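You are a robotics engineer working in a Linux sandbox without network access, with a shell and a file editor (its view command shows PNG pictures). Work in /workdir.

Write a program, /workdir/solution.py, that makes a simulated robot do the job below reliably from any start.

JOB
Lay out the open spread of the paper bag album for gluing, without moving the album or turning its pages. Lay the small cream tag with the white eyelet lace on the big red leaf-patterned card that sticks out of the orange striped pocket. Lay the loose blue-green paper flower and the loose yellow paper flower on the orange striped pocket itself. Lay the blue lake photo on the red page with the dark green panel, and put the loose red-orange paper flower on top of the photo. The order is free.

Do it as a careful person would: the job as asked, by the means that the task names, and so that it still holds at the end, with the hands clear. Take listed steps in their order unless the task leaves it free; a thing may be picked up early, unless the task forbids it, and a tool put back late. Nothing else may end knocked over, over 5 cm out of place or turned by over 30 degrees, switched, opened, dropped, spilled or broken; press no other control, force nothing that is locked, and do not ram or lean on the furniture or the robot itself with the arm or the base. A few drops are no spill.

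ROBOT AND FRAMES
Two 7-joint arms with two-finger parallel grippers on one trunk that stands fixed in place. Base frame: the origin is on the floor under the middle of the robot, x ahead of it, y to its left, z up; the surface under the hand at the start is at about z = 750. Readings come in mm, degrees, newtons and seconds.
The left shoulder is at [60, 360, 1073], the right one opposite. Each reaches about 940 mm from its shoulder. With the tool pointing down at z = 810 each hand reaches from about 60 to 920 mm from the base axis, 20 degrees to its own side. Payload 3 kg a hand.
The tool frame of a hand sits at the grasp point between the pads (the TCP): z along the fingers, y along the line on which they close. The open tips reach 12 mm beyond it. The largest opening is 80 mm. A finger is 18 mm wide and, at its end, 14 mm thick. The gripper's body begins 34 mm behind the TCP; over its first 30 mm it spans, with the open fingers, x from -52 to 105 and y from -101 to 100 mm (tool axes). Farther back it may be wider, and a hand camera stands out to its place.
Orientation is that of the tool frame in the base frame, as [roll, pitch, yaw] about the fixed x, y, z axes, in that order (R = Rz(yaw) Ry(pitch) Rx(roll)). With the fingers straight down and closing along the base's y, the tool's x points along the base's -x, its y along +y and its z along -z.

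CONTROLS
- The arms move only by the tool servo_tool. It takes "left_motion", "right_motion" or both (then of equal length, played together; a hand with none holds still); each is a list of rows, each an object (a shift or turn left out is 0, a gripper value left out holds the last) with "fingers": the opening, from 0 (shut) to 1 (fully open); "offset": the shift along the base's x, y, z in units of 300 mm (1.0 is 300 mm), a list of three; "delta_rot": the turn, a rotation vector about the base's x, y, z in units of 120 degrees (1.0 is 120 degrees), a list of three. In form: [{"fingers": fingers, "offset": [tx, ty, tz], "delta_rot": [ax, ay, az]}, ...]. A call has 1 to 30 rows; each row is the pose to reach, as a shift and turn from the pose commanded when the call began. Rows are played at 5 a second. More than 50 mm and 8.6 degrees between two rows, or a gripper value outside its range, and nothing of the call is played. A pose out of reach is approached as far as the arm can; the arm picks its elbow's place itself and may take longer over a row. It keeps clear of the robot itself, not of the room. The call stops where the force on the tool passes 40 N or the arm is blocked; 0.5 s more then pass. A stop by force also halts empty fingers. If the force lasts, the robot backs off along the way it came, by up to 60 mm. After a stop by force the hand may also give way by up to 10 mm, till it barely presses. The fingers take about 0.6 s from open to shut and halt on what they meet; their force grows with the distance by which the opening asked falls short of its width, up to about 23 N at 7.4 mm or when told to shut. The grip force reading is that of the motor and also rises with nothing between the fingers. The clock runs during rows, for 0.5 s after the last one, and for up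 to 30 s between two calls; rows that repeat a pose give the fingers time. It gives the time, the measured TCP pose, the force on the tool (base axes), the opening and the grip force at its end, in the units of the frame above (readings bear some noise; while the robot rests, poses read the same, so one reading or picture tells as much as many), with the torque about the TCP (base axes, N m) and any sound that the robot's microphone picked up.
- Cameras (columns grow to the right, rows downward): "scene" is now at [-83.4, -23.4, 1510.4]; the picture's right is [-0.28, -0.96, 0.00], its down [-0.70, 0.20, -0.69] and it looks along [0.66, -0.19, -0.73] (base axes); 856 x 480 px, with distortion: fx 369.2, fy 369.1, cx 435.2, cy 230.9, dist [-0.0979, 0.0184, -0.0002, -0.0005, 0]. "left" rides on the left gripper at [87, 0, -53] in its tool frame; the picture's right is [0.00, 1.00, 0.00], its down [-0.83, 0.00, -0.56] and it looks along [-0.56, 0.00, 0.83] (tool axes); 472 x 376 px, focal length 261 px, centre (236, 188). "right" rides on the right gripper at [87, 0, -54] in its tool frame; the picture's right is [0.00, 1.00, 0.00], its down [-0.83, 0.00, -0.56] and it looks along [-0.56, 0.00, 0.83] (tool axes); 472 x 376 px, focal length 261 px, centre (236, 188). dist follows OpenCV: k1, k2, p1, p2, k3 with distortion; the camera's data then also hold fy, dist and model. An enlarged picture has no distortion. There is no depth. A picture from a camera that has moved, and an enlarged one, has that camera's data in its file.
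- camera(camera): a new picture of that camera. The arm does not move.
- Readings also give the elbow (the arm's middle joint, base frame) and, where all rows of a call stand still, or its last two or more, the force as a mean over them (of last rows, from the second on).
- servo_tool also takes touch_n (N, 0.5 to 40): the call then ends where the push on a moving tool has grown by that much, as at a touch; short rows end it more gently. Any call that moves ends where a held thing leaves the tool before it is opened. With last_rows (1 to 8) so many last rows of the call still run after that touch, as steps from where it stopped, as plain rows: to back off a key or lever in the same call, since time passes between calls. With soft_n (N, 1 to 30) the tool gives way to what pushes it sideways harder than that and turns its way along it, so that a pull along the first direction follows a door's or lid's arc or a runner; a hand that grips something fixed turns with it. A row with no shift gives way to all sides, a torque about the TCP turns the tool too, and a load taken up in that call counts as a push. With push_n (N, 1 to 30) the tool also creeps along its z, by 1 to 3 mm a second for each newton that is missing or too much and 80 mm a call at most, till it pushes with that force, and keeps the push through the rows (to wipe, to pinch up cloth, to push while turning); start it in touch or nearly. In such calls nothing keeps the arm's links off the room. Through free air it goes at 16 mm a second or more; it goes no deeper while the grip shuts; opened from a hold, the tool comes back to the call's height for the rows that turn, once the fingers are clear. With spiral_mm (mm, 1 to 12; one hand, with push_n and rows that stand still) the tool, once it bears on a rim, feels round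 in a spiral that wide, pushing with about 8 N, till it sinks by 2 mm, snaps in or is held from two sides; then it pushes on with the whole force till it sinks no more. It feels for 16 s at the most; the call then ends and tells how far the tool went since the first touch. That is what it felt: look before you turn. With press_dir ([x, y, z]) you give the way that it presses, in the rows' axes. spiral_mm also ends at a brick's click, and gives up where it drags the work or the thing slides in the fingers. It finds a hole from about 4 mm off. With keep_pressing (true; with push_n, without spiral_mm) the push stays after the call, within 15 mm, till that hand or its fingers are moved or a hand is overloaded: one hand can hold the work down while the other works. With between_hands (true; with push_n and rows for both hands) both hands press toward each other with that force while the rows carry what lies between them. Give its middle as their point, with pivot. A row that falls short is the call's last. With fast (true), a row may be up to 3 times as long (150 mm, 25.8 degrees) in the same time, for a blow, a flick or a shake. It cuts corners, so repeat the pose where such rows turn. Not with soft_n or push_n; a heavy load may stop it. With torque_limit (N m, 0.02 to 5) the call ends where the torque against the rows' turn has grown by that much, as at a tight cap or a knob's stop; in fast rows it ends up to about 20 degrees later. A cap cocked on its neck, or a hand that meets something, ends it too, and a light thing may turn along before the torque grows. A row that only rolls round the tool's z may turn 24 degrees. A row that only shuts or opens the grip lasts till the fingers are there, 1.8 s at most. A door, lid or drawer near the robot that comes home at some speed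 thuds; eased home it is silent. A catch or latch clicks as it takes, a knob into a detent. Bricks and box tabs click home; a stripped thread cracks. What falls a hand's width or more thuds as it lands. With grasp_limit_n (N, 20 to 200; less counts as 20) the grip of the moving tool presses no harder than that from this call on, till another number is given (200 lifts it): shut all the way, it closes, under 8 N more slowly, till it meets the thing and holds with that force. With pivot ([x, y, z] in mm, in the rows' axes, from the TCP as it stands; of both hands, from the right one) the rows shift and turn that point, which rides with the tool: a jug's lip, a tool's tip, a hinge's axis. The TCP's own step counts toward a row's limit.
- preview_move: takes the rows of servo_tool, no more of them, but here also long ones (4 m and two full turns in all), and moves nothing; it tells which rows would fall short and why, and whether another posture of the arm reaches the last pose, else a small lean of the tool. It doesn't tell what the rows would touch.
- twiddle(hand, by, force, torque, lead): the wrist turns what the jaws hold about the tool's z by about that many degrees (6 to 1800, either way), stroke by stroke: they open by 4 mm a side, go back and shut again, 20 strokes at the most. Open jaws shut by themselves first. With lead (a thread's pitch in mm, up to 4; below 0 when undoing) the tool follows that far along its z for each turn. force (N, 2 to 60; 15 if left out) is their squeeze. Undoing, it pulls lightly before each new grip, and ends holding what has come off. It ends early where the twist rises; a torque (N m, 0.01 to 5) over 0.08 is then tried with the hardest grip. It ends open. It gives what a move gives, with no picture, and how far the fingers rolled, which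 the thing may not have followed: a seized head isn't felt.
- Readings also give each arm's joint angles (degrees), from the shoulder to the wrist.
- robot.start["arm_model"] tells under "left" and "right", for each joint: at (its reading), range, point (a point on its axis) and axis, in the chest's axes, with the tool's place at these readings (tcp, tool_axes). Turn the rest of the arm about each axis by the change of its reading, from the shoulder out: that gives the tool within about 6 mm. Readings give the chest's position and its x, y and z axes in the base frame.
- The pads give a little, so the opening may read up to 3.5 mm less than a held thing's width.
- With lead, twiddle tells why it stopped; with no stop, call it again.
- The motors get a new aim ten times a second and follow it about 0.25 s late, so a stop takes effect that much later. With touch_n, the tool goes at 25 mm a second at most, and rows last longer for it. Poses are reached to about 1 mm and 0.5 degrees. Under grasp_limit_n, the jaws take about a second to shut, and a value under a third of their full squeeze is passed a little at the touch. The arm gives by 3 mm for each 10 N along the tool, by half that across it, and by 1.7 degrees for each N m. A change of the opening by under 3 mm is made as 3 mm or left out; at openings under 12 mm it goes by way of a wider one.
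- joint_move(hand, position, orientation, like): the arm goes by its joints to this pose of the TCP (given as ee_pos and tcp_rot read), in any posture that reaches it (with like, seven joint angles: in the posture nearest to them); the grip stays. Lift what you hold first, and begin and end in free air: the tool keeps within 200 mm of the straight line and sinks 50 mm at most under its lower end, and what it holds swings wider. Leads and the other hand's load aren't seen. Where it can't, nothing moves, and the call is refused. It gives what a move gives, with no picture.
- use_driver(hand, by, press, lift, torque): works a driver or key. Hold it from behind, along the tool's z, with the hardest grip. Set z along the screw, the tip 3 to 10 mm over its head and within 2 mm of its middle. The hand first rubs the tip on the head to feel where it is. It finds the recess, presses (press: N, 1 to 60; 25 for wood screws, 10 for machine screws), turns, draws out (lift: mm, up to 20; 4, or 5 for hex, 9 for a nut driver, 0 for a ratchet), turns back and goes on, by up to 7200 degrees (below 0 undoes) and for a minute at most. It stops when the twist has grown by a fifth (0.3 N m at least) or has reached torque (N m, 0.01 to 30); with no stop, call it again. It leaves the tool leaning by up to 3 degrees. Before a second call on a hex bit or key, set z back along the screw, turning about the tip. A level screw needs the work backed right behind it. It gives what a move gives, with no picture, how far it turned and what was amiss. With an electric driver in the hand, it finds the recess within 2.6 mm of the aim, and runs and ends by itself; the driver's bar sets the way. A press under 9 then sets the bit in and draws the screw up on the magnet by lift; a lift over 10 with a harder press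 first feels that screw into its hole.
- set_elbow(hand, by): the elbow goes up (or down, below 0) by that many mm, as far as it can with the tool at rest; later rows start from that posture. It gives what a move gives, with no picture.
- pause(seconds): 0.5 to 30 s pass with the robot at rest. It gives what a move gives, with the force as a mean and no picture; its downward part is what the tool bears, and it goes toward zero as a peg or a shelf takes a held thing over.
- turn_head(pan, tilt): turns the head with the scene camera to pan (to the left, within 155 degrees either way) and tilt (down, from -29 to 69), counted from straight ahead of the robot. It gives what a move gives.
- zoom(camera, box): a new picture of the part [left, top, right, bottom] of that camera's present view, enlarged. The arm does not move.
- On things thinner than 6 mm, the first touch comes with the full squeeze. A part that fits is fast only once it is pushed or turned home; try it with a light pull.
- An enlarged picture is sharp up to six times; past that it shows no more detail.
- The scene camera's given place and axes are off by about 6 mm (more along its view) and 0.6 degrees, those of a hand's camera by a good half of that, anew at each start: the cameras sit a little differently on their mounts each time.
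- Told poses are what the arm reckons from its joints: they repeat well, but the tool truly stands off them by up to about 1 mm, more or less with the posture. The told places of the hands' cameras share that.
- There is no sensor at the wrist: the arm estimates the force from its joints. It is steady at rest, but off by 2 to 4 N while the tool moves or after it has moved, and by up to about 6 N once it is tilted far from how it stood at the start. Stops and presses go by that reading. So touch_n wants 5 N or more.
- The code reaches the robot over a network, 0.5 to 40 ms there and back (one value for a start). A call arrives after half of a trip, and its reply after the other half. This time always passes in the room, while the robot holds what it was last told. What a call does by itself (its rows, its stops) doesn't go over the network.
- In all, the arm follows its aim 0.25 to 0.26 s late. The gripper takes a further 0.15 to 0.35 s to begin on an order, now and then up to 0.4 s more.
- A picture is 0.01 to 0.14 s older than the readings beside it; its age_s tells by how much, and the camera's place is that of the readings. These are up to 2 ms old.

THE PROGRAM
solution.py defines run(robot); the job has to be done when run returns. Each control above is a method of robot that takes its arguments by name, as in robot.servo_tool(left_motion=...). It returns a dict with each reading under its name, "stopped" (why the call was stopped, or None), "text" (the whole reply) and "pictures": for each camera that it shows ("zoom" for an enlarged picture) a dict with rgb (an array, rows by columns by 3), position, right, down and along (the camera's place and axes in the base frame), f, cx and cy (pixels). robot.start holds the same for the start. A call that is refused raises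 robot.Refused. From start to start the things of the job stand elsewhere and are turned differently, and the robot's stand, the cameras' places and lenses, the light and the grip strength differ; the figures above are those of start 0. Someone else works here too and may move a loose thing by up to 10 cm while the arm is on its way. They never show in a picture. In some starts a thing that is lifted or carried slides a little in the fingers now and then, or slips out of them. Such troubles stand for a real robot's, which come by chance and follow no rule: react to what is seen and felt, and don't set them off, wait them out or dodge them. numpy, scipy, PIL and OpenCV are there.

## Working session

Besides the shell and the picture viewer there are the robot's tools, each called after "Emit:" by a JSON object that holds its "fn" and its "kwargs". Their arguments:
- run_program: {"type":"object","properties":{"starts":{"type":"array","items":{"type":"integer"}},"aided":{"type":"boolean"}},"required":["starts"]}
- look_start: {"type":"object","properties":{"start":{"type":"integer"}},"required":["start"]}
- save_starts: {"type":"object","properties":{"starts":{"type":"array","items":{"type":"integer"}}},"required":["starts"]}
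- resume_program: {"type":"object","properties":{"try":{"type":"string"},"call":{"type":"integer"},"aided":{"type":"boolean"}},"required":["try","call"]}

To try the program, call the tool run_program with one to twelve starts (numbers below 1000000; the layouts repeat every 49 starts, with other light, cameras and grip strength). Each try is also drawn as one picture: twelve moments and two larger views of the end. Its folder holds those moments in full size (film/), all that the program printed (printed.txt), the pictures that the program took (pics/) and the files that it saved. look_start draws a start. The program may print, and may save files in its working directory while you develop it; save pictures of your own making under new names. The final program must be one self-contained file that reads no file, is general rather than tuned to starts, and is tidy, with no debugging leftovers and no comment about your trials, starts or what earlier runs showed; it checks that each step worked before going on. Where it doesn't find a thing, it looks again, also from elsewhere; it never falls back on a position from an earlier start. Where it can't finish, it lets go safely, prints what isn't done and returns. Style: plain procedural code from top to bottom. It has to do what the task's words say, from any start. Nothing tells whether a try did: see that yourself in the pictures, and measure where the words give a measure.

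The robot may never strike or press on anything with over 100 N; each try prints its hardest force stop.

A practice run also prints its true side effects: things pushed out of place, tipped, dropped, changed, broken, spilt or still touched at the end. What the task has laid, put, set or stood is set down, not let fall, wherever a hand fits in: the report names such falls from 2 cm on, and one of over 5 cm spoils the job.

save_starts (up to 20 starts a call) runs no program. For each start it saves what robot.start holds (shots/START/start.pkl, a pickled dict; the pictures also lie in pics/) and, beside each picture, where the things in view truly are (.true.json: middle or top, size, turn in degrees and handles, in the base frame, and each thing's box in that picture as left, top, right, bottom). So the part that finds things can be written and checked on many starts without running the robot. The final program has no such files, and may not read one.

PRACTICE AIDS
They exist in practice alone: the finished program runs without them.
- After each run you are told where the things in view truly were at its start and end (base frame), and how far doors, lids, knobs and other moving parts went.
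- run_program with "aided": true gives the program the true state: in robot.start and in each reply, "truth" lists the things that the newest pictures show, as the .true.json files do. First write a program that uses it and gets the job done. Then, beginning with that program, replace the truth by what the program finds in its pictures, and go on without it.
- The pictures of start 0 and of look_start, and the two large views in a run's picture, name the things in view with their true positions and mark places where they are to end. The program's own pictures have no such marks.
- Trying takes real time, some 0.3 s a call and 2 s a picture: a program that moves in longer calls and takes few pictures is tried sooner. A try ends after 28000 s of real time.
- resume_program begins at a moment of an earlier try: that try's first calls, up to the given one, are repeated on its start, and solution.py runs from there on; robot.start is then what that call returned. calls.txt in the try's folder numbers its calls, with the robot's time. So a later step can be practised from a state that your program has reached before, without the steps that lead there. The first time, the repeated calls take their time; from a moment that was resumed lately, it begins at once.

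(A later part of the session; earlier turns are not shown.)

Emit:
{"fn": "run_program", "kwargs": {"starts": [127,149,151,153,154,155], "aided": true}}

```text
start 127: the program ran to its end; ended at 313 s after 199 calls; force stops 0; side effects: album was pushed out of place; picture: runs/032_start127/film.png
truly, at the start (base frame, mm): paper flower middle [577.0, -31.0, 752.0], turned -82.0 degrees; striped album page middle [810.0, 17.0, 782.0], turned to -0.0 degrees (shut 0.0, open 180.0); lace tag middle [480.0, -215.0, 751.0], turned -14.0 degrees; floral pull-out card middle [854.0, -62.0, 784.0], turned -66.0 degrees; old lake photo middle [531.0, 283.0, 750.0], turned 161.0 degrees; red album page middle [744.0, 163.0, 766.0], turned to 180.5 degrees (shut 0.0, open 180.0); paper flower middle [467.0, -61.0, 752.0], turned 51.0 degrees; paper flower middle [423.0, 76.0, 752.0], turned -137.0 degrees; eyelet lace middle [532.0, -226.0, 754.0], its own corners [[504.0, -233.0, 759.0], [552.0, -248.0, 754.0], [563.0, -220.0, 755.0], [510.0, -203.0, 757.0]], 72% lying open; journal card middle [735.0, 179.0, 766.0], turned 114.0 degrees; album tie middle [743.0, 281.0, 752.0]; chipboard card middle [695.0, 395.0, 750.0], turned -87.0 degrees; album cover middle [742.0, 163.0, 756.0], turned to 180.5 degrees (shut 0.0, open 180.0); album tie middle [762.0, 273.0, 752.0]; chipboard card middle [790.0, 400.0, 750.0], turned -94.0 degrees; album tie middle [759.0, -107.0, 753.0]
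truly, at the end (base frame, mm): paper flower middle [895.0, 30.0, 790.0], turned -71.0 degrees; striped album page middle [875.0, 16.0, 782.0], turned to -0.0 degrees (shut 0.0, open 180.0); lace tag middle [869.0, -51.0, 786.0], turned -177.0 degrees; floral pull-out card middle [881.0, -74.0, 784.0], turned -92.0 degrees; old lake photo middle [741.0, 154.0, 752.0], turned 113.0 degrees; red album page middle [879.0, 176.0, 766.0], turned to 180.5 degrees (shut 0.0, open 180.0); paper flower middle [848.0, 32.0, 790.0], turned 71.0 degrees; paper flower middle [722.0, 152.0, 755.0], turned -101.0 degrees; embosser crank middle [697.0, -690.0, 867.0], turned to 0.0 degrees (shut 0.0, open 1800.0); colored pencil middle [485.0, 784.0, 753.0], turned -117.0 degrees; chipboard offcut middle [492.0, -798.0, 752.0], turned -42.0 degrees; chipboard offcut middle [490.0, -800.0, 750.0], turned -78.0 degrees; chipboard tag middle [685.0, 530.0, 750.0], turned -2.0 degrees; chipboard offcut middle [502.0, -808.0, 751.0], turned -112.0 degrees; rubber stamp middle [675.0, -425.0, 764.0], turned -84.0 degrees; torn blotted tag middle [678.0, 665.0, 750.0], turned -76.0 degrees
truly, parts that move: striped album page turns from 0 (shut) to 180 (open) degrees: -0 at the start, -0 to -0 on the way, -0 at the end; red album page turns from 0 (shut) to 180 (open) degrees: 180.5 at the start, 180.5 to 180.5 on the way, 180.5 at the end; album cover turns from 0 (shut) to 180 (open) degrees: 180.5 at the start, 180.5 to 180.5 on the way, 180.5 at the end; embosser crank turns from 0 (shut) to 1800 (open) degrees: 0 at the start, 0 to 0 on the way, 0 at the end; olive album page turns from 0 (shut) to 180 (open) degrees: -0 at the start, -0 to -0 on the way, -0 at the end; brown album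 page turns from 0 (shut) to 180 (open) degrees: -0 at the start, -0 to -0 on the way, -0 at the end
blue-green flower: neither hand can move the blue-green flower
blue-green flower: neither hand can move the blue-green flower
blue-green flower: neither hand can move the blue-green flower
blue-green flower: neither hand can move the blue-green flower
blue-green flower: neither hand can move the blue-green flower
blue-green flower: neither hand can move the blue-green flower
blue-green flower: neither hand can move the blue-green flower
blue-green flower: neither hand can move the blue-green flower
blue-green flower: neither hand can move the blue-green flower
Not done: blue-green flower

start 149: the program ran to its end; ended at 256 s after 160 calls; force stops 0; side effects: none; picture: runs/032_start149/film.png
truly, at the start (base frame, mm): paper flower middle [622.0, 61.0, 752.0], turned -69.0 degrees; striped album page middle [810.0, -83.0, 782.0], turned to -0.0 degrees (shut 0.0, open 180.0); lace tag middle [497.0, -121.0, 751.0], turned -108.0 degrees; floral pull-out card middle [854.0, -161.0, 784.0], turned -66.0 degrees; old lake photo middle [426.0, -6.0, 750.0], turned -53.0 degrees; red album page middle [744.0, 63.0, 766.0], turned to 180.5 degrees (shut 0.0, open 180.0); paper flower middle [518.0, -264.0, 752.0], turned -15.0 degrees; paper flower middle [596.0, -87.0, 752.0], turned -55.0 degrees; eyelet lace middle [483.0, -173.0, 754.0], its own corners [[478.0, -144.0, 759.0], [459.0, -191.0, 754.0], [486.0, -204.0, 755.0], [507.0, -152.0, 757.0]], 72% lying open; rubber stamp middle [675.0, -525.0, 764.0], turned -84.0 degrees; album tie middle [759.0, -207.0, 753.0]; album tie middle [778.0, -230.0, 753.0]; journal card middle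 [735.0, 80.0, 766.0], turned 114.0 degrees; rubber stamp middle [735.0, -522.0, 764.0], turned -95.0 degrees; album cover middle [742.0, 63.0, 756.0], turned to 180.5 degrees (shut 0.0, open 180.0); album tie middle [743.0, 181.0, 752.0]
truly, at the end (base frame, mm): paper flower middle [823.0, -62.0, 790.0], turned -70.0 degrees; striped album page middle [810.0, -83.0, 782.0], turned to -0.0 degrees (shut 0.0, open 180.0); lace tag middle [837.0, -146.0, 786.0], turned -163.0 degrees; floral pull-out card middle [854.0, -161.0, 784.0], turned -66.0 degrees; old lake photo middle [734.0, 55.0, 769.0], turned -67.0 degrees; red album page middle [744.0, 63.0, 766.0], turned to 180.5 degrees (shut 0.0, open 180.0); paper flower middle [774.0, -83.0, 790.0], turned -7.0 degrees; paper flower middle [731.0, 54.0, 772.0], turned -50.0 degrees; colored pencil middle [485.0, 684.0, 753.0], turned -117.0 degrees; colored pencil middle [498.0, 751.0, 753.0], turned -103.0 degrees; rubber stamp middle [675.0, -525.0, 764.0], turned -84.0 degrees; colored pencil middle [505.0, 795.0, 753.0], turned -97.0 degrees; torn blotted tag middle [678.0, 565.0, 750.0], turned -76.0 degrees; chipboard tag middle [685.0, 430.0, 750.0], turned -2.0 degrees; embosser crank middle [698.0, -790.0, 867.0], turned to 0.0 degrees (shut 0.0, open 1800.0); rubber stamp middle [735.0, -522.0, 764.0], turned -95.0 degrees
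truly, parts that move: striped album page turns from 0 (shut) to 180 (open) degrees: -0 at the start, -0 to -0 on the way, -0 at the end; red album page turns from 0 (shut) to 180 (open) degrees: 180.5 at the start, 180.5 to 180.5 on the way, 180.5 at the end; album cover turns from 0 (shut) to 180 (open) degrees: 180.5 at the start, 180.5 to 180.5 on the way, 180.5 at the end; embosser crank turns from 0 (shut) to 1800 (open) degrees: 0 at the start, 0 to 0 on the way, 0 at the end; olive album page turns from 0 (shut) to 180 (open) degrees: -0 at the start, -0 to -0 on the way, -0 at the end; brown album page turns from 0 (shut) to 180 (open) degrees: -0 at the start, -0 to -0 on the way, -0 at the end
All five things lie in their places.

start 151: the program ran to its end; ended at 284 s after 169 calls; force stops 0; side effects: none; picture: runs/032_start151/film.png
truly, at the start (base frame, mm): paper flower middle [625.0, -65.0, 752.0], turned -89.0 degrees; striped album page middle [860.0, 17.0, 782.0], turned to -0.0 degrees (shut 0.0, open 180.0); lace tag middle [527.0, -117.0, 751.0], turned 136.0 degrees; floral pull-out card middle [904.0, -62.0, 784.0], turned -66.0 degrees; old lake photo middle [490.0, 183.0, 750.0], turned -44.0 degrees; red album page middle [794.0, 163.0, 766.0], turned to 180.5 degrees (shut 0.0, open 180.0); paper flower middle [618.0, -281.0, 752.0], turned 141.0 degrees; paper flower middle [482.0, 63.0, 752.0], turned -145.0 degrees; journal card middle [785.0, 179.0, 766.0], turned 114.0 degrees; album cover middle [792.0, 163.0, 756.0], turned to 180.5 degrees (shut 0.0, open 180.0); album tie middle [793.0, 281.0, 752.0]; album tie middle [812.0, 273.0, 752.0]; chipboard card middle [745.0, 395.0, 750.0], turned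 -87.0 degrees; eyelet lace middle [486.0, -81.0, 754.0], its own corners [[515.0, -89.0, 759.0], [481.0, -52.0, 754.0], [457.0, -71.0, 755.0], [495.0, -112.0, 757.0]], 72% lying open; olive album page middle [857.0, 17.0, 773.0], turned to -0.0 degrees (shut 0.0, open 180.0); brown album page middle [858.0, 17.0, 764.0], turned to -0.0 degrees (shut 0.0, open 180.0)
truly, at the end (base frame, mm): paper flower middle [845.0, 26.0, 790.0], turned -46.0 degrees; striped album page middle [860.0, 17.0, 782.0], turned to -0.0 degrees (shut 0.0, open 180.0); lace tag middle [870.0, -62.0, 786.0], turned -168.0 degrees; floral pull-out card middle [904.0, -61.0, 784.0], turned -66.0 degrees; old lake photo middle [785.0, 157.0, 769.0], turned -66.0 degrees; red album page middle [794.0, 163.0, 766.0], turned to 180.5 degrees (shut 0.0, open 180.0); paper flower middle [800.0, 6.0, 790.0], turned 159.0 degrees; paper flower middle [784.0, 157.0, 772.0], turned -110.0 degrees; colored pencil middle [535.0, 784.0, 753.0], turned -117.0 degrees; chipboard offcut middle [542.0, -798.0, 752.0], turned -42.0 degrees; chipboard offcut middle [540.0, -800.0, 750.0], turned -78.0 degrees; embosser crank middle [747.0, -690.0, 867.0], turned to 0.0 degrees (shut 0.0, open 1800.0); chipboard offcut middle [552.0, -808.0, 751.0], turned -112.0 degrees; rubber stamp middle [725.0, -425.0, 764.0], turned -84.0 degrees; chipboard tag middle [735.0, 530.0, 750.0], turned -2.0 degrees; colored pencil middle [548.0, 851.0, 753.0], turned -103.0 degrees
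truly, parts that move: striped album page turns from 0 (shut) to 180 (open) degrees: -0 at the start, -0 to -0 on the way, -0 at the end; red album page turns from 0 (shut) to 180 (open) degrees: 180.5 at the start, 180.5 to 180.5 on the way, 180.5 at the end; album cover turns from 0 (shut) to 180 (open) degrees: 180.5 at the start, 180.5 to 180.5 on the way, 180.5 at the end; olive album page turns from 0 (shut) to 180 (open) degrees: -0 at the start, -0 to -0 on the way, -0 at the end; brown album page turns from 0 (shut) to 180 (open) degrees: -0 at the start, -0 to -0 on the way, -0 at the end; embosser crank turns from 0 (shut) to 1800 (open) degrees: 0 at the start, 0 to 0 on the way, 0 at the end
All five things lie in their places.

start 153: the program ran to its end; ended at 290 s after 172 calls; force stops 0; side effects: none; picture: runs/032_start153/film.png
truly, at the start (base frame, mm): paper flower middle [651.0, 251.0, 752.0], turned -51.0 degrees; striped album page middle [860.0, -33.0, 782.0], turned to -0.0 degrees (shut 0.0, open 180.0); lace tag middle [452.0, -77.0, 751.0], turned 107.0 degrees; floral pull-out card middle [904.0, -112.0, 784.0], turned -66.0 degrees; old lake photo middle [508.0, 292.0, 750.0], turned 99.0 degrees; red album page middle [794.0, 113.0, 766.0], turned to 180.5 degrees (shut 0.0, open 180.0); paper flower middle [498.0, -209.0, 752.0], turned -32.0 degrees; paper flower middle [544.0, 17.0, 752.0], turned -62.0 degrees; album tie middle [809.0, -157.0, 753.0]; chipboard card middle [745.0, 345.0, 750.0], turned -87.0 degrees; album tie middle [793.0, 231.0, 752.0]; album tie middle [828.0, -180.0, 753.0]; journal card middle [785.0, 129.0, 766.0], turned 114.0 degrees; album tie middle [812.0, 223.0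, 752.0]; album cover middle [792.0, 113.0, 756.0], turned to 180.5 degrees (shut 0.0, open 180.0); grid craft mat middle [859.0, -179.0, 751.0], turned -90.0 degrees
truly, at the end (base frame, mm): paper flower middle [851.0, -23.0, 790.0], turned -41.0 degrees; striped album page middle [860.0, -33.0, 782.0], turned to -0.0 degrees (shut 0.0, open 180.0); lace tag middle [876.0, -120.0, 785.0], turned -168.0 degrees; floral pull-out card middle [904.0, -112.0, 784.0], turned -66.0 degrees; old lake photo middle [787.0, 110.0, 769.0], turned 113.0 degrees; red album page middle [794.0, 113.0, 766.0], turned to 180.5 degrees (shut 0.0, open 180.0); paper flower middle [804.0, -42.0, 790.0], turned -27.0 degrees; paper flower middle [786.0, 110.0, 772.0], turned -30.0 degrees; colored pencil middle [535.0, 734.0, 753.0], turned -117.0 degrees; colored pencil middle [548.0, 801.0, 753.0], turned -103.0 degrees; rubber stamp middle [725.0, -475.0, 764.0], turned -84.0 degrees; embosser crank middle [747.0, -740.0, 867.0], turned to 0.0 degrees (shut 0.0, open 1800.0); torn blotted tag middle [728.0, 615.0, 750.0], turned -76.0 degrees; chipboard offcut middle [542.0, -848.0, 752.0], turned -42.0 degrees; colored pencil middle [556.0, 844.0, 753.0], turned -97.0 degrees; chipboard offcut middle [540.0, -850.0, 750.0], turned -78.0 degrees
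truly, parts that move: striped album page turns from 0 (shut) to 180 (open) degrees: -0 at the start, -0 to -0 on the way, -0 at the end; red album page turns from 0 (shut) to 180 (open) degrees: 180.5 at the start, 180.5 to 180.5 on the way, 180.5 at the end; album cover turns from 0 (shut) to 180 (open) degrees: 180.5 at the start, 180.1 to 180.5 on the way, 180.5 at the end; olive album page turns from 0 (shut) to 180 (open) degrees: -0 at the start, -0 to -0 on the way, -0 at the end; brown album page turns from 0 (shut) to 180 (open) degrees: -0 at the start, -0 to -0 on the way, -0 at the end; embosser crank turns from 0 (shut) to 1800 (open) degrees: 0 at the start, 0 to 0 on the way, 0 at the end
All five things lie in their places.

start 154: the program ran to its end; ended at 269 s after 153 calls; force stops 0; side effects: none; picture: runs/032_start154/film.png
truly, at the start (base frame, mm): paper flower middle [418.0, 229.0, 752.0], turned 29.0 degrees; striped album page middle [810.0, 17.0, 782.0], turned to -0.0 degrees (shut 0.0, open 180.0); lace tag middle [472.0, -440.0, 751.0], turned 142.0 degrees; floral pull-out card middle [854.0, -62.0, 784.0], turned -66.0 degrees; old lake photo middle [418.0, 377.0, 750.0], turned -148.0 degrees; red album page middle [744.0, 163.0, 766.0], turned to 180.5 degrees (shut 0.0, open 180.0); paper flower middle [458.0, 13.0, 752.0], turned -101.0 degrees; paper flower middle [581.0, -105.0, 752.0], turned 163.0 degrees; chipboard card middle [695.0, 395.0, 750.0], turned -87.0 degrees; album tie middle [743.0, 281.0, 752.0]; album tie middle [762.0, 273.0, 752.0]; journal card middle [735.0, 179.0, 766.0], turned 114.0 degrees; chipboard card middle [790.0, 400.0, 750.0], turned -94.0 degrees; album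 cover middle [742.0, 163.0, 756.0], turned to 180.5 degrees (shut 0.0, open 180.0); chipboard tag middle [685.0, 530.0, 750.0], turned -2.0 degrees; eyelet lace middle [428.0, -409.0, 754.0], its own corners [[457.0, -414.0, 759.0], [419.0, -381.0, 754.0], [398.0, -402.0, 755.0], [440.0, -439.0, 757.0]], 72% lying open
truly, at the end (base frame, mm): paper flower middle [819.0, 37.0, 790.0], turned 47.0 degrees; striped album page middle [810.0, 17.0, 782.0], turned to -0.0 degrees (shut 0.0, open 180.0); lace tag middle [836.0, -52.0, 786.0], turned -160.0 degrees; floral pull-out card middle [854.0, -61.0, 784.0], turned -66.0 degrees; old lake photo middle [734.0, 154.0, 769.0], turned 114.0 degrees; red album page middle [744.0, 163.0, 766.0], turned to 180.5 degrees (shut 0.0, open 180.0); paper flower middle [768.0, 15.0, 790.0], turned -62.0 degrees; paper flower middle [729.0, 153.0, 772.0], turned -158.0 degrees; embosser crank middle [697.0, -690.0, 867.0], turned to 0.0 degrees (shut 0.0, open 1800.0); colored pencil middle [485.0, 784.0, 753.0], turned -117.0 degrees; chipboard offcut middle [492.0, -798.0, 752.0], turned -42.0 degrees; chipboard offcut middle [490.0, -800.0, 750.0], turned -78.0 degrees; chipboard tag middle [685.0, 530.0, 750.0], turned -2.0 degrees; rubber stamp middle [675.0, -425.0, 764.0], turned -84.0 degrees; chipboard offcut middle [502.0, -808.0, 751.0], turned -112.0 degrees; torn blotted tag middle [678.0, 665.0, 750.0], turned -76.0 degrees
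truly, parts that move: striped album page turns from 0 (shut) to 180 (open) degrees: -0 at the start, -0 to -0 on the way, -0 at the end; red album page turns from 0 (shut) to 180 (open) degrees: 180.5 at the start, 180.5 to 180.5 on the way, 180.5 at the end; album cover turns from 0 (shut) to 180 (open) degrees: 180.5 at the start, 180 to 180.5 on the way, 180.5 at the end; embosser crank turns from 0 (shut) to 1800 (open) degrees: 0 at the start, 0 to 0 on the way, 0 at the end; olive album page turns from 0 (shut) to 180 (open) degrees: -0 at the start, -0 to -0 on the way, -0 at the end; brown album page turns from 0 (shut) to 180 (open) degrees: -0 at the start, -0 to -0 on the way, -0 at the end; top drawer pedestal drawer slides from 0 (shut) to 455 (open) mm: 0 at the start, 0 to 0 on the way, 0 at the end
All five things lie in their places.

start 155: the program ran to its end; ended at 269 s after 154 calls; force stops 0; side effects: none; picture: runs/032_start155/film.png
truly, at the start (base frame, mm): paper flower middle [436.0, -25.0, 752.0], turned 162.0 degrees; striped album page middle [810.0, -33.0, 782.0], turned to -0.0 degrees (shut 0.0, open 180.0); lace tag middle [442.0, -165.0, 751.0], turned 149.0 degrees; floral pull-out card middle [854.0, -112.0, 784.0], turned -66.0 degrees; old lake photo middle [494.0, 435.0, 750.0], turned -150.0 degrees; red album page middle [744.0, 113.0, 766.0], turned to 180.5 degrees (shut 0.0, open 180.0); paper flower middle [507.0, 34.0, 752.0], turned 162.0 degrees; paper flower middle [434.0, -86.0, 752.0], turned 129.0 degrees; chipboard card middle [695.0, 345.0, 750.0], turned -87.0 degrees; eyelet lace middle [395.0, -139.0, 754.0], its own corners [[424.0, -140.0, 759.0], [383.0, -112.0, 754.0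], [364.0, -135.0, 755.0], [410.0, -167.0, 757.0]], 72% lying open; album tie middle [743.0, 231.0, 752.0]; journal card middle [735.0, 129.0, 766.0], turned 114.0 degrees; album tie middle [762.0, 223.0, 752.0]; album cover middle [742.0, 113.0, 756.0], turned to 180.5 degrees (shut 0.0, open 180.0); album tie middle [759.0, -157.0, 753.0]; album tie middle [778.0, -180.0, 753.0]
truly, at the end (base frame, mm): paper flower middle [823.0, -11.0, 790.0], turned 132.0 degrees; striped album page middle [810.0, -33.0, 782.0], turned to -0.0 degrees (shut 0.0, open 180.0); lace tag middle [839.0, -100.0, 786.0], turned -164.0 degrees; floral pull-out card middle [854.0, -111.0, 784.0], turned -66.0 degrees; old lake photo middle [737.0, 112.0, 769.0], turned 114.0 degrees; red album page middle [744.0, 113.0, 766.0], turned to 180.5 degrees (shut 0.0, open 180.0); paper flower middle [774.0, -32.0, 790.0], turned 132.0 degrees; paper flower middle [735.0, 114.0, 772.0], turned 179.0 degrees; colored pencil middle [485.0, 734.0, 753.0], turned -117.0 degrees; rubber stamp middle [675.0, -475.0, 764.0], turned -84.0 degrees; colored pencil middle [498.0, 801.0, 753.0], turned -103.0 degrees; embosser crank middle [697.0, -740.0, 867.0], turned to 0.0 degrees (shut 0.0, open 1800.0); torn blotted tag middle [678.0, 615.0, 750.0], turned -76.0 degrees; chipboard tag middle [685.0, 480.0, 750.0], turned -2.0 degrees; chipboard offcut middle [492.0, -848.0, 752.0], turned -42.0 degrees; colored pencil middle [506.0, 844.0, 753.0], turned -97.0 degrees
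truly, parts that move: striped album page turns from 0 (shut) to 180 (open) degrees: -0 at the start, -0 to -0 on the way, -0 at the end; red album page turns from 0 (shut) to 180 (open) degrees: 180.5 at the start, 180.5 to 180.5 on the way, 180.5 at the end; album cover turns from 0 (shut) to 180 (open) degrees: 180.5 at the start, 180.5 to 180.5 on the way, 180.5 at the end; olive album page turns from 0 (shut) to 180 (open) degrees: -0 at the start, -0 to -0 on the way, -0 at the end; embosser crank turns from 0 (shut) to 1800 (open) degrees: 0 at the start, 0 to 0 on the way, 0 at the end; brown album page turns from 0 (shut) to 180 (open) degrees: -0 at the start, -0 to -0 on the way, -0 at the end
All five things lie in their places.
```

```bash
cd /workdir; ls runs | tail -12; ls runs/032_start127 runs/032_start127/film; grep -n "^##" runs/032_start127/trace.txt | head -80
```

```text
031_start124
031_start125
031_start126
031_start127
031_start148
031_start150
032_start127
032_start149
032_start151
032_start153
032_start154
032_start155
runs/032_start127:
calls.txt
film
film.png
pics
printed.txt
solution.py
trace.txt

runs/032_start127/film:
00_0s.png
01_13s.png
02_34s.png
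03_62s.png
04_79s.png
05_97s.png
06_121s.png
07_150s.png
08_183s.png
09_236s.png
10_278s.png
11_313s.png
9:## place {album:{middle:[797.2  31.7] across:[-0.4  0.9] along:[0.9 0.4] panel:[732.7 170.4]} edge:360.92 scene shift:[-3.3  2.9  0. ]}
12:## look {yellow flower:{at:[464.5 -60.4] score:0.91}}
15:## look {yellow flower:{at:[468.  -63.7] score:0.92}}
16:## camera error [1.3 2.  0. ]
21:## look {red-orange flower:{at:[422.8  77.3] score:0.94}}
24:## look {red-orange flower:{at:[425.5  76.3] score:0.94}}
25:## camera error [1.4 0.3 0. ]
28:## album {middle:[798.6  31.4] across:[-0.4  0.9] along:[0.9 0.4] panel:[734.1 170.1]}
29:## survey {tag:{at:[ 475.4 -218.1] yaw:165.96 lace:[ 528.4 -228.7] score:1076.74 neat:True on:750.0} blue-green flower:{at:[575.6 -31.5] score:0.99 on:750.0} yellow flower:{at:[463.3 -62. ] score:0.88 on:750.0} photo:{at:[527.3 286. ] yaw:-18.92 size:[99.6 72.9] filled:0.87 on:750.0} red-orange flower:{at:[419.4  76. ] score:0.99 on:750.0}}
30:## plan {hand:right grasp:[ 528.4 -228.7  763.   166.    -0.     0. ] release:[847.3 -50.2 896.9  21.5  14.    5.5] cost:15.0}
33:## look {tag:{at:[ 480.4 -213.7] yaw:167.47 lace:[ 533.2 -225.4] score:1055.7 neat:True}}
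36:## look {tag:{at:[ 480.2 -212.3] yaw:165.96 lace:[ 532.7 -225.1] score:1113.2 neat:True}}
59:## survey {tag:{at:[839.8 -43.2] yaw:26.57 lace:[793.3 -70.9] score:2384.75 neat:False on:785.0} blue-green flower:{at:[575.9 -31.6] score:0.99 on:750.0} yellow flower:{at:[463.3 -62. ] score:0.88 on:750.0} photo:{at:[527.2 286.1] yaw:-19.18 size:[99.6 73.1] filled:0.87 on:750.0} red-orange flower:{at:[419.4  76. ] score:0.98 on:750.0}}
60:## plan {hand:left grasp:[575.9 -31.6 762.5 -37.2   0.   -0. ] release:[ 8.220e+02  3.910e+01  8.044e+02 -1.400e+00  1.000e+01 -2.000e-01] cost:10.0}
63:## look {blue-green flower:{at:[577.2 -32.3] score:0.99}}
66:## look {blue-green flower:{at:[578.8 -33.2] score:0.95}}
91:## survey {tag:{at:[839.8 -43.2] yaw:26.57 lace:[793.3 -70.9] score:2384.75 neat:False on:785.0} blue-green flower:{at:[825.1  40.3] score:0.99 on:788.0} yellow flower:{at:[462.9 -62. ] score:0.88 on:750.0} photo:{at:[527.2 286.1] yaw:-19.18 size:[99.6 73.2] filled:0.87 on:750.0} red-orange flower:{at:[419.4  76. ] score:0.98 on:750.0}}
92:## plan {hand:left grasp:[462.9 -62.  762.5 -46.3   0.   -0. ] release:[777.7  19.  802.   -1.4   0.   -0. ] cost:0.0}
95:## look {yellow flower:{at:[466.  -61.9] score:0.9}}
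98:## look {yellow flower:{at:[466.9 -62.8] score:0.92}}
123:## survey {tag:{at:[839.8 -43.2] yaw:26.57 lace:[793.4 -71. ] score:2384.75 neat:False on:785.0} blue-green flower:{at:[825.1  40.3] score:0.99 on:788.0} yellow flower:{at:[780.1  18.7] score:0.86 on:788.0} photo:{at:[527.2 285.9] yaw:-18.97 size:[99.7 73.1] filled:0.87 on:750.0} red-orange flower:{at:[419.4  76. ] score:0.98 on:750.0}}
124:## plan {hand:left grasp:[419.4  76.  762.5 -38.3   0.   -0. ] release:[ 490.9 -110.   764.   -47.5    0.    -0. ] cost:0.0}
127:## look {red-orange flower:{at:[423.3  74.7] score:0.97}}
130:## look {red-orange flower:{at:[424.2  74. ] score:0.96}}
155:## survey {tag:{at:[839.8 -43.2] yaw:26.57 lace:[793.4 -70.9] score:2387.0 neat:False on:785.0} blue-green flower:{at:[825.6  40.3] score:0.98 on:788.0} yellow flower:{at:[780.1  18.7] score:0.86 on:788.0} photo:{at:[527.4 286. ] yaw:-18.43 size:[99.6 73. ] filled:0.87 on:750.0} red-orange flower:{at:[ 488.4 -111.5] score:0.98 on:750.0}}
158:## edge 367.42
161:## look {photo:{at:[531.4 281. ] yaw:-19.38 size:[99.7 73.4] filled:0.87}}
164:## look {photo:{at:[530.4 279.6] yaw:-19.49 size:[101.5  74.6] filled:0.87}}
181:## look {photo:{at:[444.1  26.6] yaw:0.0 size:[99. 73.] filled:0.89}}
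184:## look {photo:{at:[446.6  27.6] yaw:0.0 size:[101.  74.] filled:0.89}}
197:## look {photo:{at:[385.7  26.6] yaw:0.0 size:[98. 73.] filled:0.86}}
200:## look {photo:{at:[387.2  26.6] yaw:0.0 size:[101.  74.] filled:0.83}}
213:## look {photo:{at:[381.   27.1] yaw:0.0 size:[98. 72.] filled:0.86}}
228:## look {photo:None}
251:## survey {tag:{at:[874.  -50.4] yaw:0.0 lace:[820.  -58.4] score:2378.0 neat:False on:785.0} blue-green flower:{at:[903.1  32.3] score:0.99 on:785.0} yellow flower:{at:[850.   32.3] score:0.83 on:788.0} photo:{at:[722.4 152.2] yaw:-66.5 size:[100.9  75.5] filled:0.85 on:768.5} red-orange flower:{at:[ 487.9 -111.7] score:0.97 on:750.0}}
252:## survey {tag:{at:[874.  -51.1] yaw:0.0 lace:[820.  -58.5] score:2373.5 neat:False on:785.0} blue-green flower:{at:[903.1  32.3] score:0.99 on:785.0} yellow flower:{at:[850.3  32.4] score:0.83 on:788.0} photo:{at:[722.4 152.1] yaw:-66.5 size:[100.7  75.5] filled:0.85 on:768.5} red-orange flower:{at:[ 487.9 -111.7] score:0.98 on:750.0}}
253:## survey {tag:{at:[874.  -51.1] yaw:0.0 lace:[820.  -58.5] score:2373.5 neat:False on:785.0} blue-green flower:{at:[903.1  32.3] score:0.99 on:785.0} yellow flower:{at:[850.3  32.3] score:0.83 on:788.0} photo:{at:[722.4 152.1] yaw:-66.25 size:[100.8  75.3] filled:0.85 on:768.5} red-orange flower:{at:[ 487.9 -111.7] score:0.97 on:750.0}}
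254:## plan {hand:left grasp:[ 487.9 -111.7  762.5  -47.8    0.    -0. ] release:[722.4 152.1 783.   -1.4   0.   -0. ] cost:0.0}
257:## look {red-orange flower:{at:[ 490.7 -111.2] score:0.96}}
260:## look {red-orange flower:{at:[ 491.7 -112.2] score:0.96}}
285:## survey {tag:{at:[874.  -51.1] yaw:0.0 lace:[820.  -58.6] score:2378.0 neat:False on:785.0} blue-green flower:{at:[903.1  32.3] score:0.99 on:785.0} yellow flower:{at:[850.   32.3] score:0.83 on:788.0} photo:{at:[722.4 152.2] yaw:-66.57 size:[100.8  75.6] filled:0.67 on:768.5} red-orange flower:{at:[704.7 151.8] score:0.94 on:768.5}}
286:## survey {tag:{at:[874.  -51.1] yaw:0.0 lace:[820.  -58.5] score:2373.5 neat:False on:785.0} blue-green flower:{at:[903.1  32.3] score:0.99 on:785.0} yellow flower:{at:[850.3  32.4] score:0.83 on:788.0} photo:{at:[722.5 152.2] yaw:-66.8 size:[100.6  75.6] filled:0.67 on:768.5} red-orange flower:{at:[704.7 151.8] score:0.94 on:768.5}}
287:## survey {tag:{at:[874.  -51.1] yaw:0.0 lace:[820.  -58.5] score:2373.5 neat:False on:785.0} blue-green flower:{at:[903.1  32.3] score:0.99 on:785.0} yellow flower:{at:[850.8  32.4] score:0.83 on:788.0} photo:{at:[722.5 152.2] yaw:-66.57 size:[100.8  75.6] filled:0.67 on:768.5} red-orange flower:{at:[704.7 151.8] score:0.95 on:768.5}}
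288:## survey {tag:{at:[874.  -51.1] yaw:0.0 lace:[820.  -58.5] score:2373.5 neat:False on:785.0} blue-green flower:{at:[903.1  32.3] score:0.99 on:785.0} yellow flower:{at:[850.   32.3] score:0.83 on:788.0} photo:{at:[722.3 152.3] yaw:-66.37 size:[101.2  75.3] filled:0.67 on:768.5} red-orange flower:{at:[704.7 151.8] score:0.94 on:768.5}}
289:## survey {tag:{at:[874.  -51.1] yaw:0.0 lace:[820.  -58.5] score:2373.5 neat:False on:785.0} blue-green flower:{at:[903.1  32.3] score:0.99 on:785.0} yellow flower:{at:[850.3  32.3] score:0.83 on:788.0} photo:{at:[722.5 152.2] yaw:-66.57 size:[100.8  75.4] filled:0.67 on:768.5} red-orange flower:{at:[704.7 151.8] score:0.95 on:768.5}}
290:## survey {tag:{at:[874.  -51.1] yaw:0.0 lace:[820.  -58.5] score:2375.75 neat:False on:785.0} blue-green flower:{at:[903.1  32.3] score:0.99 on:785.0} yellow flower:{at:[850.3  32.4] score:0.83 on:788.0} photo:{at:[722.5 152.2] yaw:-66.57 size:[100.8  75.4] filled:0.67 on:768.5} red-orange flower:{at:[704.7 151.8] score:0.95 on:768.5}}
291:## survey {tag:{at:[874.  -51.1] yaw:0.0 lace:[820.  -58.5] score:2373.5 neat:False on:785.0} blue-green flower:{at:[903.1  32.3] score:0.99 on:785.0} yellow flower:{at:[850.5  32.4] score:0.83 on:788.0} photo:{at:[722.4 152.2] yaw:-66.57 size:[100.8  75.6] filled:0.67 on:768.5} red-orange flower:{at:[704.7 151.8] score:0.94 on:768.5}}
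292:## survey {tag:{at:[874.  -51.1] yaw:0.0 lace:[820.  -58.5] score:2373.5 neat:False on:785.0} blue-green flower:{at:[903.1  32.3] score:0.99 on:785.0} yellow flower:{at:[850.3  32.4] score:0.83 on:788.0} photo:{at:[722.5 152.2] yaw:-66.57 size:[100.8  75.4] filled:0.67 on:768.5} red-orange flower:{at:[704.7 151.8] score:0.95 on:768.5}}
```

```bash
cd /workdir; cat dev/p1.py
```

```text
"""Lay out the paper bag album: the tag on the card, two flowers on the pocket, the photo and a flower on the red page.

Lengths are in mm and angles in degrees, in the robot's base frame.
"""
from contextlib import suppress

import cv2
import numpy as np
from scipy.spatial.transform import Rotation

TABLE = 750.0
TIP = 12.0
UP = np.array([0.0, 0.0, 1.0])
SIDE = {"left": 1, "right": -1}

TAG, PHOTO, BLUE, YELLOW, RED = "tag", "photo", "blue-green flower", "yellow flower", "red-orange flower"
ORDER = (TAG, BLUE, YELLOW, PHOTO, RED)

# The album's surfaces: their heights, and their extents along and across the spine from the pocket's middle.
POCKET_TOP, CARD_TOP, PAGE_TOP = 788.0, 785.0, 768.5
POCKET = ((-78, 78), (-38, 38))
CARD = ((-72, 74), (-140, -42))
PAGE = ((-78, 78), (80, 220))
COVERS = ((-80, 85), (-95, 225))
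POCKET_TO_SPINE = ((-80, 80), (-38, 70))
STRIPED_SIDE = ((-80, 98), (-195, 70))
RED_SIDE = ((-80, 82), (70, 243))

# Where along the table's edge the left hand takes the photo, and how far inside the edge its middle stays.
SCOOP_Y, SCOOP_INSET = 20.0, 13.0

# How far from the tag's middle its lace is pinched, and how far the fingertips reach over the photo's faces.
PINCH, LAP = 54.0, 24.0

state = {}


class Trouble(Exception):
    """A step did not work; the caller looks again and decides how to go on."""


# ---------------------------------------------------------------- geometry

def heading(degrees):
    return np.array([np.cos(np.radians(degrees)), np.sin(np.radians(degrees))])


def bearing(vector):
    return float(np.degrees(np.arctan2(vector[1], vector[0])))


def wrap(angle, middle=0.0, period=360.0):
    return (angle - middle + period / 2) % period - period / 2 + middle


def apart(one, other):
    return float(np.linalg.norm(np.asarray(one)[:2] - np.asarray(other)[:2]))


def turn(axis, degrees):
    x, y, z = axis
    cross = np.array([[0, -z, y], [z, 0, -x], [-y, x, 0]])
    angle = np.radians(degrees)
    return np.eye(3) + np.sin(angle) * cross + (1 - np.cos(angle)) * cross @ cross


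def pose(xy, z, yaw, lean=0.0, toward=None):
    """A tool pose: fingers down and camera facing along yaw, then tipped by lean so that they point along toward."""
    return np.array([xy[0], xy[1], z, yaw, *(lean * heading(yaw if toward is None else toward))], float)


def moved(aim, x=0.0, y=0.0, z=0.0):
    return aim + [x, y, z, 0, 0, 0]


def tipping(tilt):
    return Rotation.from_rotvec([tilt[1], -tilt[0], 0], degrees=True).as_matrix()


def axes_of(aim):
    return tipping(aim[4:]) @ turn(UP, aim[3]) @ np.diag([-1.0, 1.0, -1.0])


def tip_depth(lean):
    """How far the lowest corner of a fingertip lies below the TCP."""
    return TIP * np.cos(np.radians(lean)) + 9 * abs(np.sin(np.radians(lean)))


def from_album(along, across):
    album = state["album"]
    return album["middle"] + along * album["along"] + across * album["across"]


def to_album(xy):
    album = state["album"]
    offset = np.asarray(xy)[..., :2] - album["middle"]
    return offset @ album["along"], offset @ album["across"]


def inset(xy, area):
    """How far a point lies inside an area of the album; below 0 it is outside."""
    along, across = to_album(xy)
    return np.min([along - area[0][0], area[0][1] - along, across - area[1][0], area[1][1] - across], axis=0)


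# ---------------------------------------------------------------- the arms

def other_hand(hand):
    return "left" if hand == "right" else "right"


def shoulder(hand):
    start = state["robot"].start
    return np.array(start["arm_model"][hand]["point"][0]) + start["chest position"]


def azimuth(hand, xy):
    return bearing(np.asarray(xy)[:2] - shoulder(hand)[:2])


def unwound(hand, aim):
    """The same pose, with its yaw counted the way that the wrist can turn."""
    return np.r_[aim[:3], wrap(aim[3], azimuth(hand, aim) - SIDE[hand] * 45), aim[4:]]


def forward(hand, joints):
    """Tool position and axes, and each joint's point and axis, at these joint readings."""
    start = state["robot"].start
    model = start["arm_model"][hand]
    rotation, shift, points, axes = np.eye(3), np.array(start["chest position"]), [], []
    for angle, zero, point, axis in zip(joints, model["at"], model["point"], model["axis"]):
        points.append(rotation @ point + shift)
        axes.append(rotation @ axis / np.linalg.norm(axis))
        step = turn(axes[-1], angle - zero)
        rotation, shift = step @ rotation, step @ (shift - points[-1]) + points[-1]
    tip = rotation @ model["tcp"] + shift
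    return tip, rotation @ np.transpose(model["tool_axes"]), np.array(points), np.array(axes)


def posture(hand, aim):
    """Joint angles for a pose, with the elbow up and well inside the joints' ranges, or None."""
    low, high = np.transpose(state["robot"].start["arm_model"][hand]["range"])
    low, high = low + 6, high - 6
    low[3] = 40
    facing = azimuth(hand, aim)
    roll = SIDE[hand] * (facing - unwound(hand, aim)[3])
    joints = np.clip([-SIDE[hand] * facing, 30, 0, 110, 0, 40, -roll], low, high)
    wanted = axes_of(aim)
    for _ in range(40):
        tip, rotation, points, axes = forward(hand, joints)
        error = np.r_[aim[:3] - tip, 200 * Rotation.from_matrix(wanted @ rotation.T).as_rotvec()]
        if np.linalg.norm(error) < 1.0:
            return joints
        jacobian = np.vstack([np.cross(axes, tip - points).T, 200 * axes.T])
        weighted = jacobian * [1, 1, 0.1, 1, 1, 1, 1]
        step = np.degrees(weighted.T @ np.linalg.solve(jacobian @ weighted.T + 100 * np.eye(6), error))
        joints = np.clip(joints + step * min(1.0, 15 / np.abs(step).max()), low, high)
    return None


def reaches(hand, *aims):
    return all(apart(aim, shoulder(hand)) < 920 and posture(hand, aim) is not None for aim in aims)


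def hand_pose(hand):
    rotation = Rotation.from_euler("xyz", state["now"][hand + "_tcp_rot"], degrees=True).as_matrix()
    tilt = np.degrees(np.arccos(np.clip(-rotation[2, 2], -1, 1))) * heading(bearing(rotation[:, 2]))
    yaw = bearing(-(tipping(tilt).T @ rotation)[:, 0])
    return unwound(hand, np.r_[state["now"][hand + "_ee_pos"], yaw, tilt])


def opening(hand):
    return state["now"][hand + "_gripper_width"]


def servo(hand, aims, widths=None, **options):
    """Play poses, each with its opening if there are any, as rows; gives the reason for a stop, or None."""
    for first in range(0, len(aims), 30):
        origin, rows = hand_pose(hand), []
        for index, aim in enumerate(aims[first:first + 30], first):
            spin = Rotation.from_matrix(axes_of(aim) @ axes_of(origin).T).as_rotvec(degrees=True)
            rows.append({"offset": ((aim - origin)[:3] / 300).tolist(), "delta_rot": (spin / 120).tolist()})
            if widths is not None:
                rows[-1]["fingers"] = float(widths[index] / 80)
        state["now"] = state["robot"].servo_tool(**{hand + "_motion": rows}, **options)
        trace(hand)
        stopped = state["now"]["stopped"]
        if stopped and "left the tool" in stopped:
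            state["fell"].add(state.pop("holding", (hand, None))[1])
            raise Trouble("it slipped out of the fingers")
        if stopped:
            return stopped
    return None


def track(hand, way, step, swing):
    """Poses from where the hand is through those of way, at most step and swing apart."""
    aims, origin = [], hand_pose(hand)
    for aim in way:
        change = unwound(hand, aim) - origin
        angle = abs(change[3]) + np.linalg.norm(change[4:])
        count = int(np.ceil(max(np.linalg.norm(change[:3]) / step, angle / swing, 1)))
        aims += [origin + change * (index + 1) / count for index in range(count)]
        origin = origin + change
    return aims


def make_sure(hand, aim, stopped):
    if stopped:
        raise Trouble(stopped)
    if np.linalg.norm((hand_pose(hand) - aim)[:3]) > 9:
        raise Trouble("the %s hand fell short of its aim" % hand)


def move(hand, *way, step=25.0, swing=7.0, width=None, **options):
    """Move through way and make sure that the hand got there."""
    aims = track(hand, way, step, swing)
    make_sure(hand, way[-1], servo(hand, aims, None if width is None else [width] * len(aims), **options))


def set_fingers(hand, width, **options):
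    state["now"] = state["robot"].servo_tool(**{hand + "_motion": [{"fingers": width / 80}]}, **options)
    trace(hand)


def feel_down(hand, aim, slack=4.0):
    """Sink slowly till the hand or its load touches down near the height of aim; gives the pose reached."""
    for _ in range(3):
        stopped = servo(hand, track(hand, [moved(aim, z=-slack - 2)], slack / 8, 2.0), touch_n=5)
        if not stopped or hand_pose(hand)[2] < aim[2] + slack:
            return hand_pose(hand)
    raise Trouble("something lies under the %s hand" % hand)


def rise(hand, height):
    """Lift the hand straight up, drawing a stretched arm in and a folded one out as it goes."""
    now = hand_pose(hand)
    if now[2] < height - 5:
        distance = apart(now, shoulder(hand))
        ease = heading(azimuth(hand, now)) * np.clip(np.clip(distance, 350, 780) - distance, -40, 40)
        first = moved(now, z=min(25, height - now[2]))
        servo(hand, track(hand, [first, moved(now, *ease, height - now[2])], 25.0, 7.0))


def fly(hand, aim):
    """Take the empty hand through free air to a pose, in a known posture of the arm."""
    joints = posture(hand, aim)
    if joints is None:
        raise Trouble("the %s hand cannot reach %s" % (hand, np.round(aim[:3])))
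    rise(hand, 880)
    orientation = Rotation.from_matrix(axes_of(aim)).as_euler("xyz", degrees=True)
    with suppress(state["robot"].Refused):
        state["now"] = state["robot"].joint_move(
            hand=hand, position=aim[:3].tolist(), orientation=orientation.tolist(), like=joints.tolist())
        trace(hand)
    if np.linalg.norm((hand_pose(hand) - aim)[:3]) > 9 or abs(wrap(hand_pose(hand)[3] - aim[3])) > 5:
        move(hand, aim)


def park(hand):
    """Hold the hand high at its own side, out of the cameras' and the other hand's way."""
    aim = pose((400, SIDE[hand] * 540), 1020, SIDE[hand] * 25)
    if np.linalg.norm((hand_pose(hand) - aim)[:3]) > 10:
        fly(hand, aim)
```

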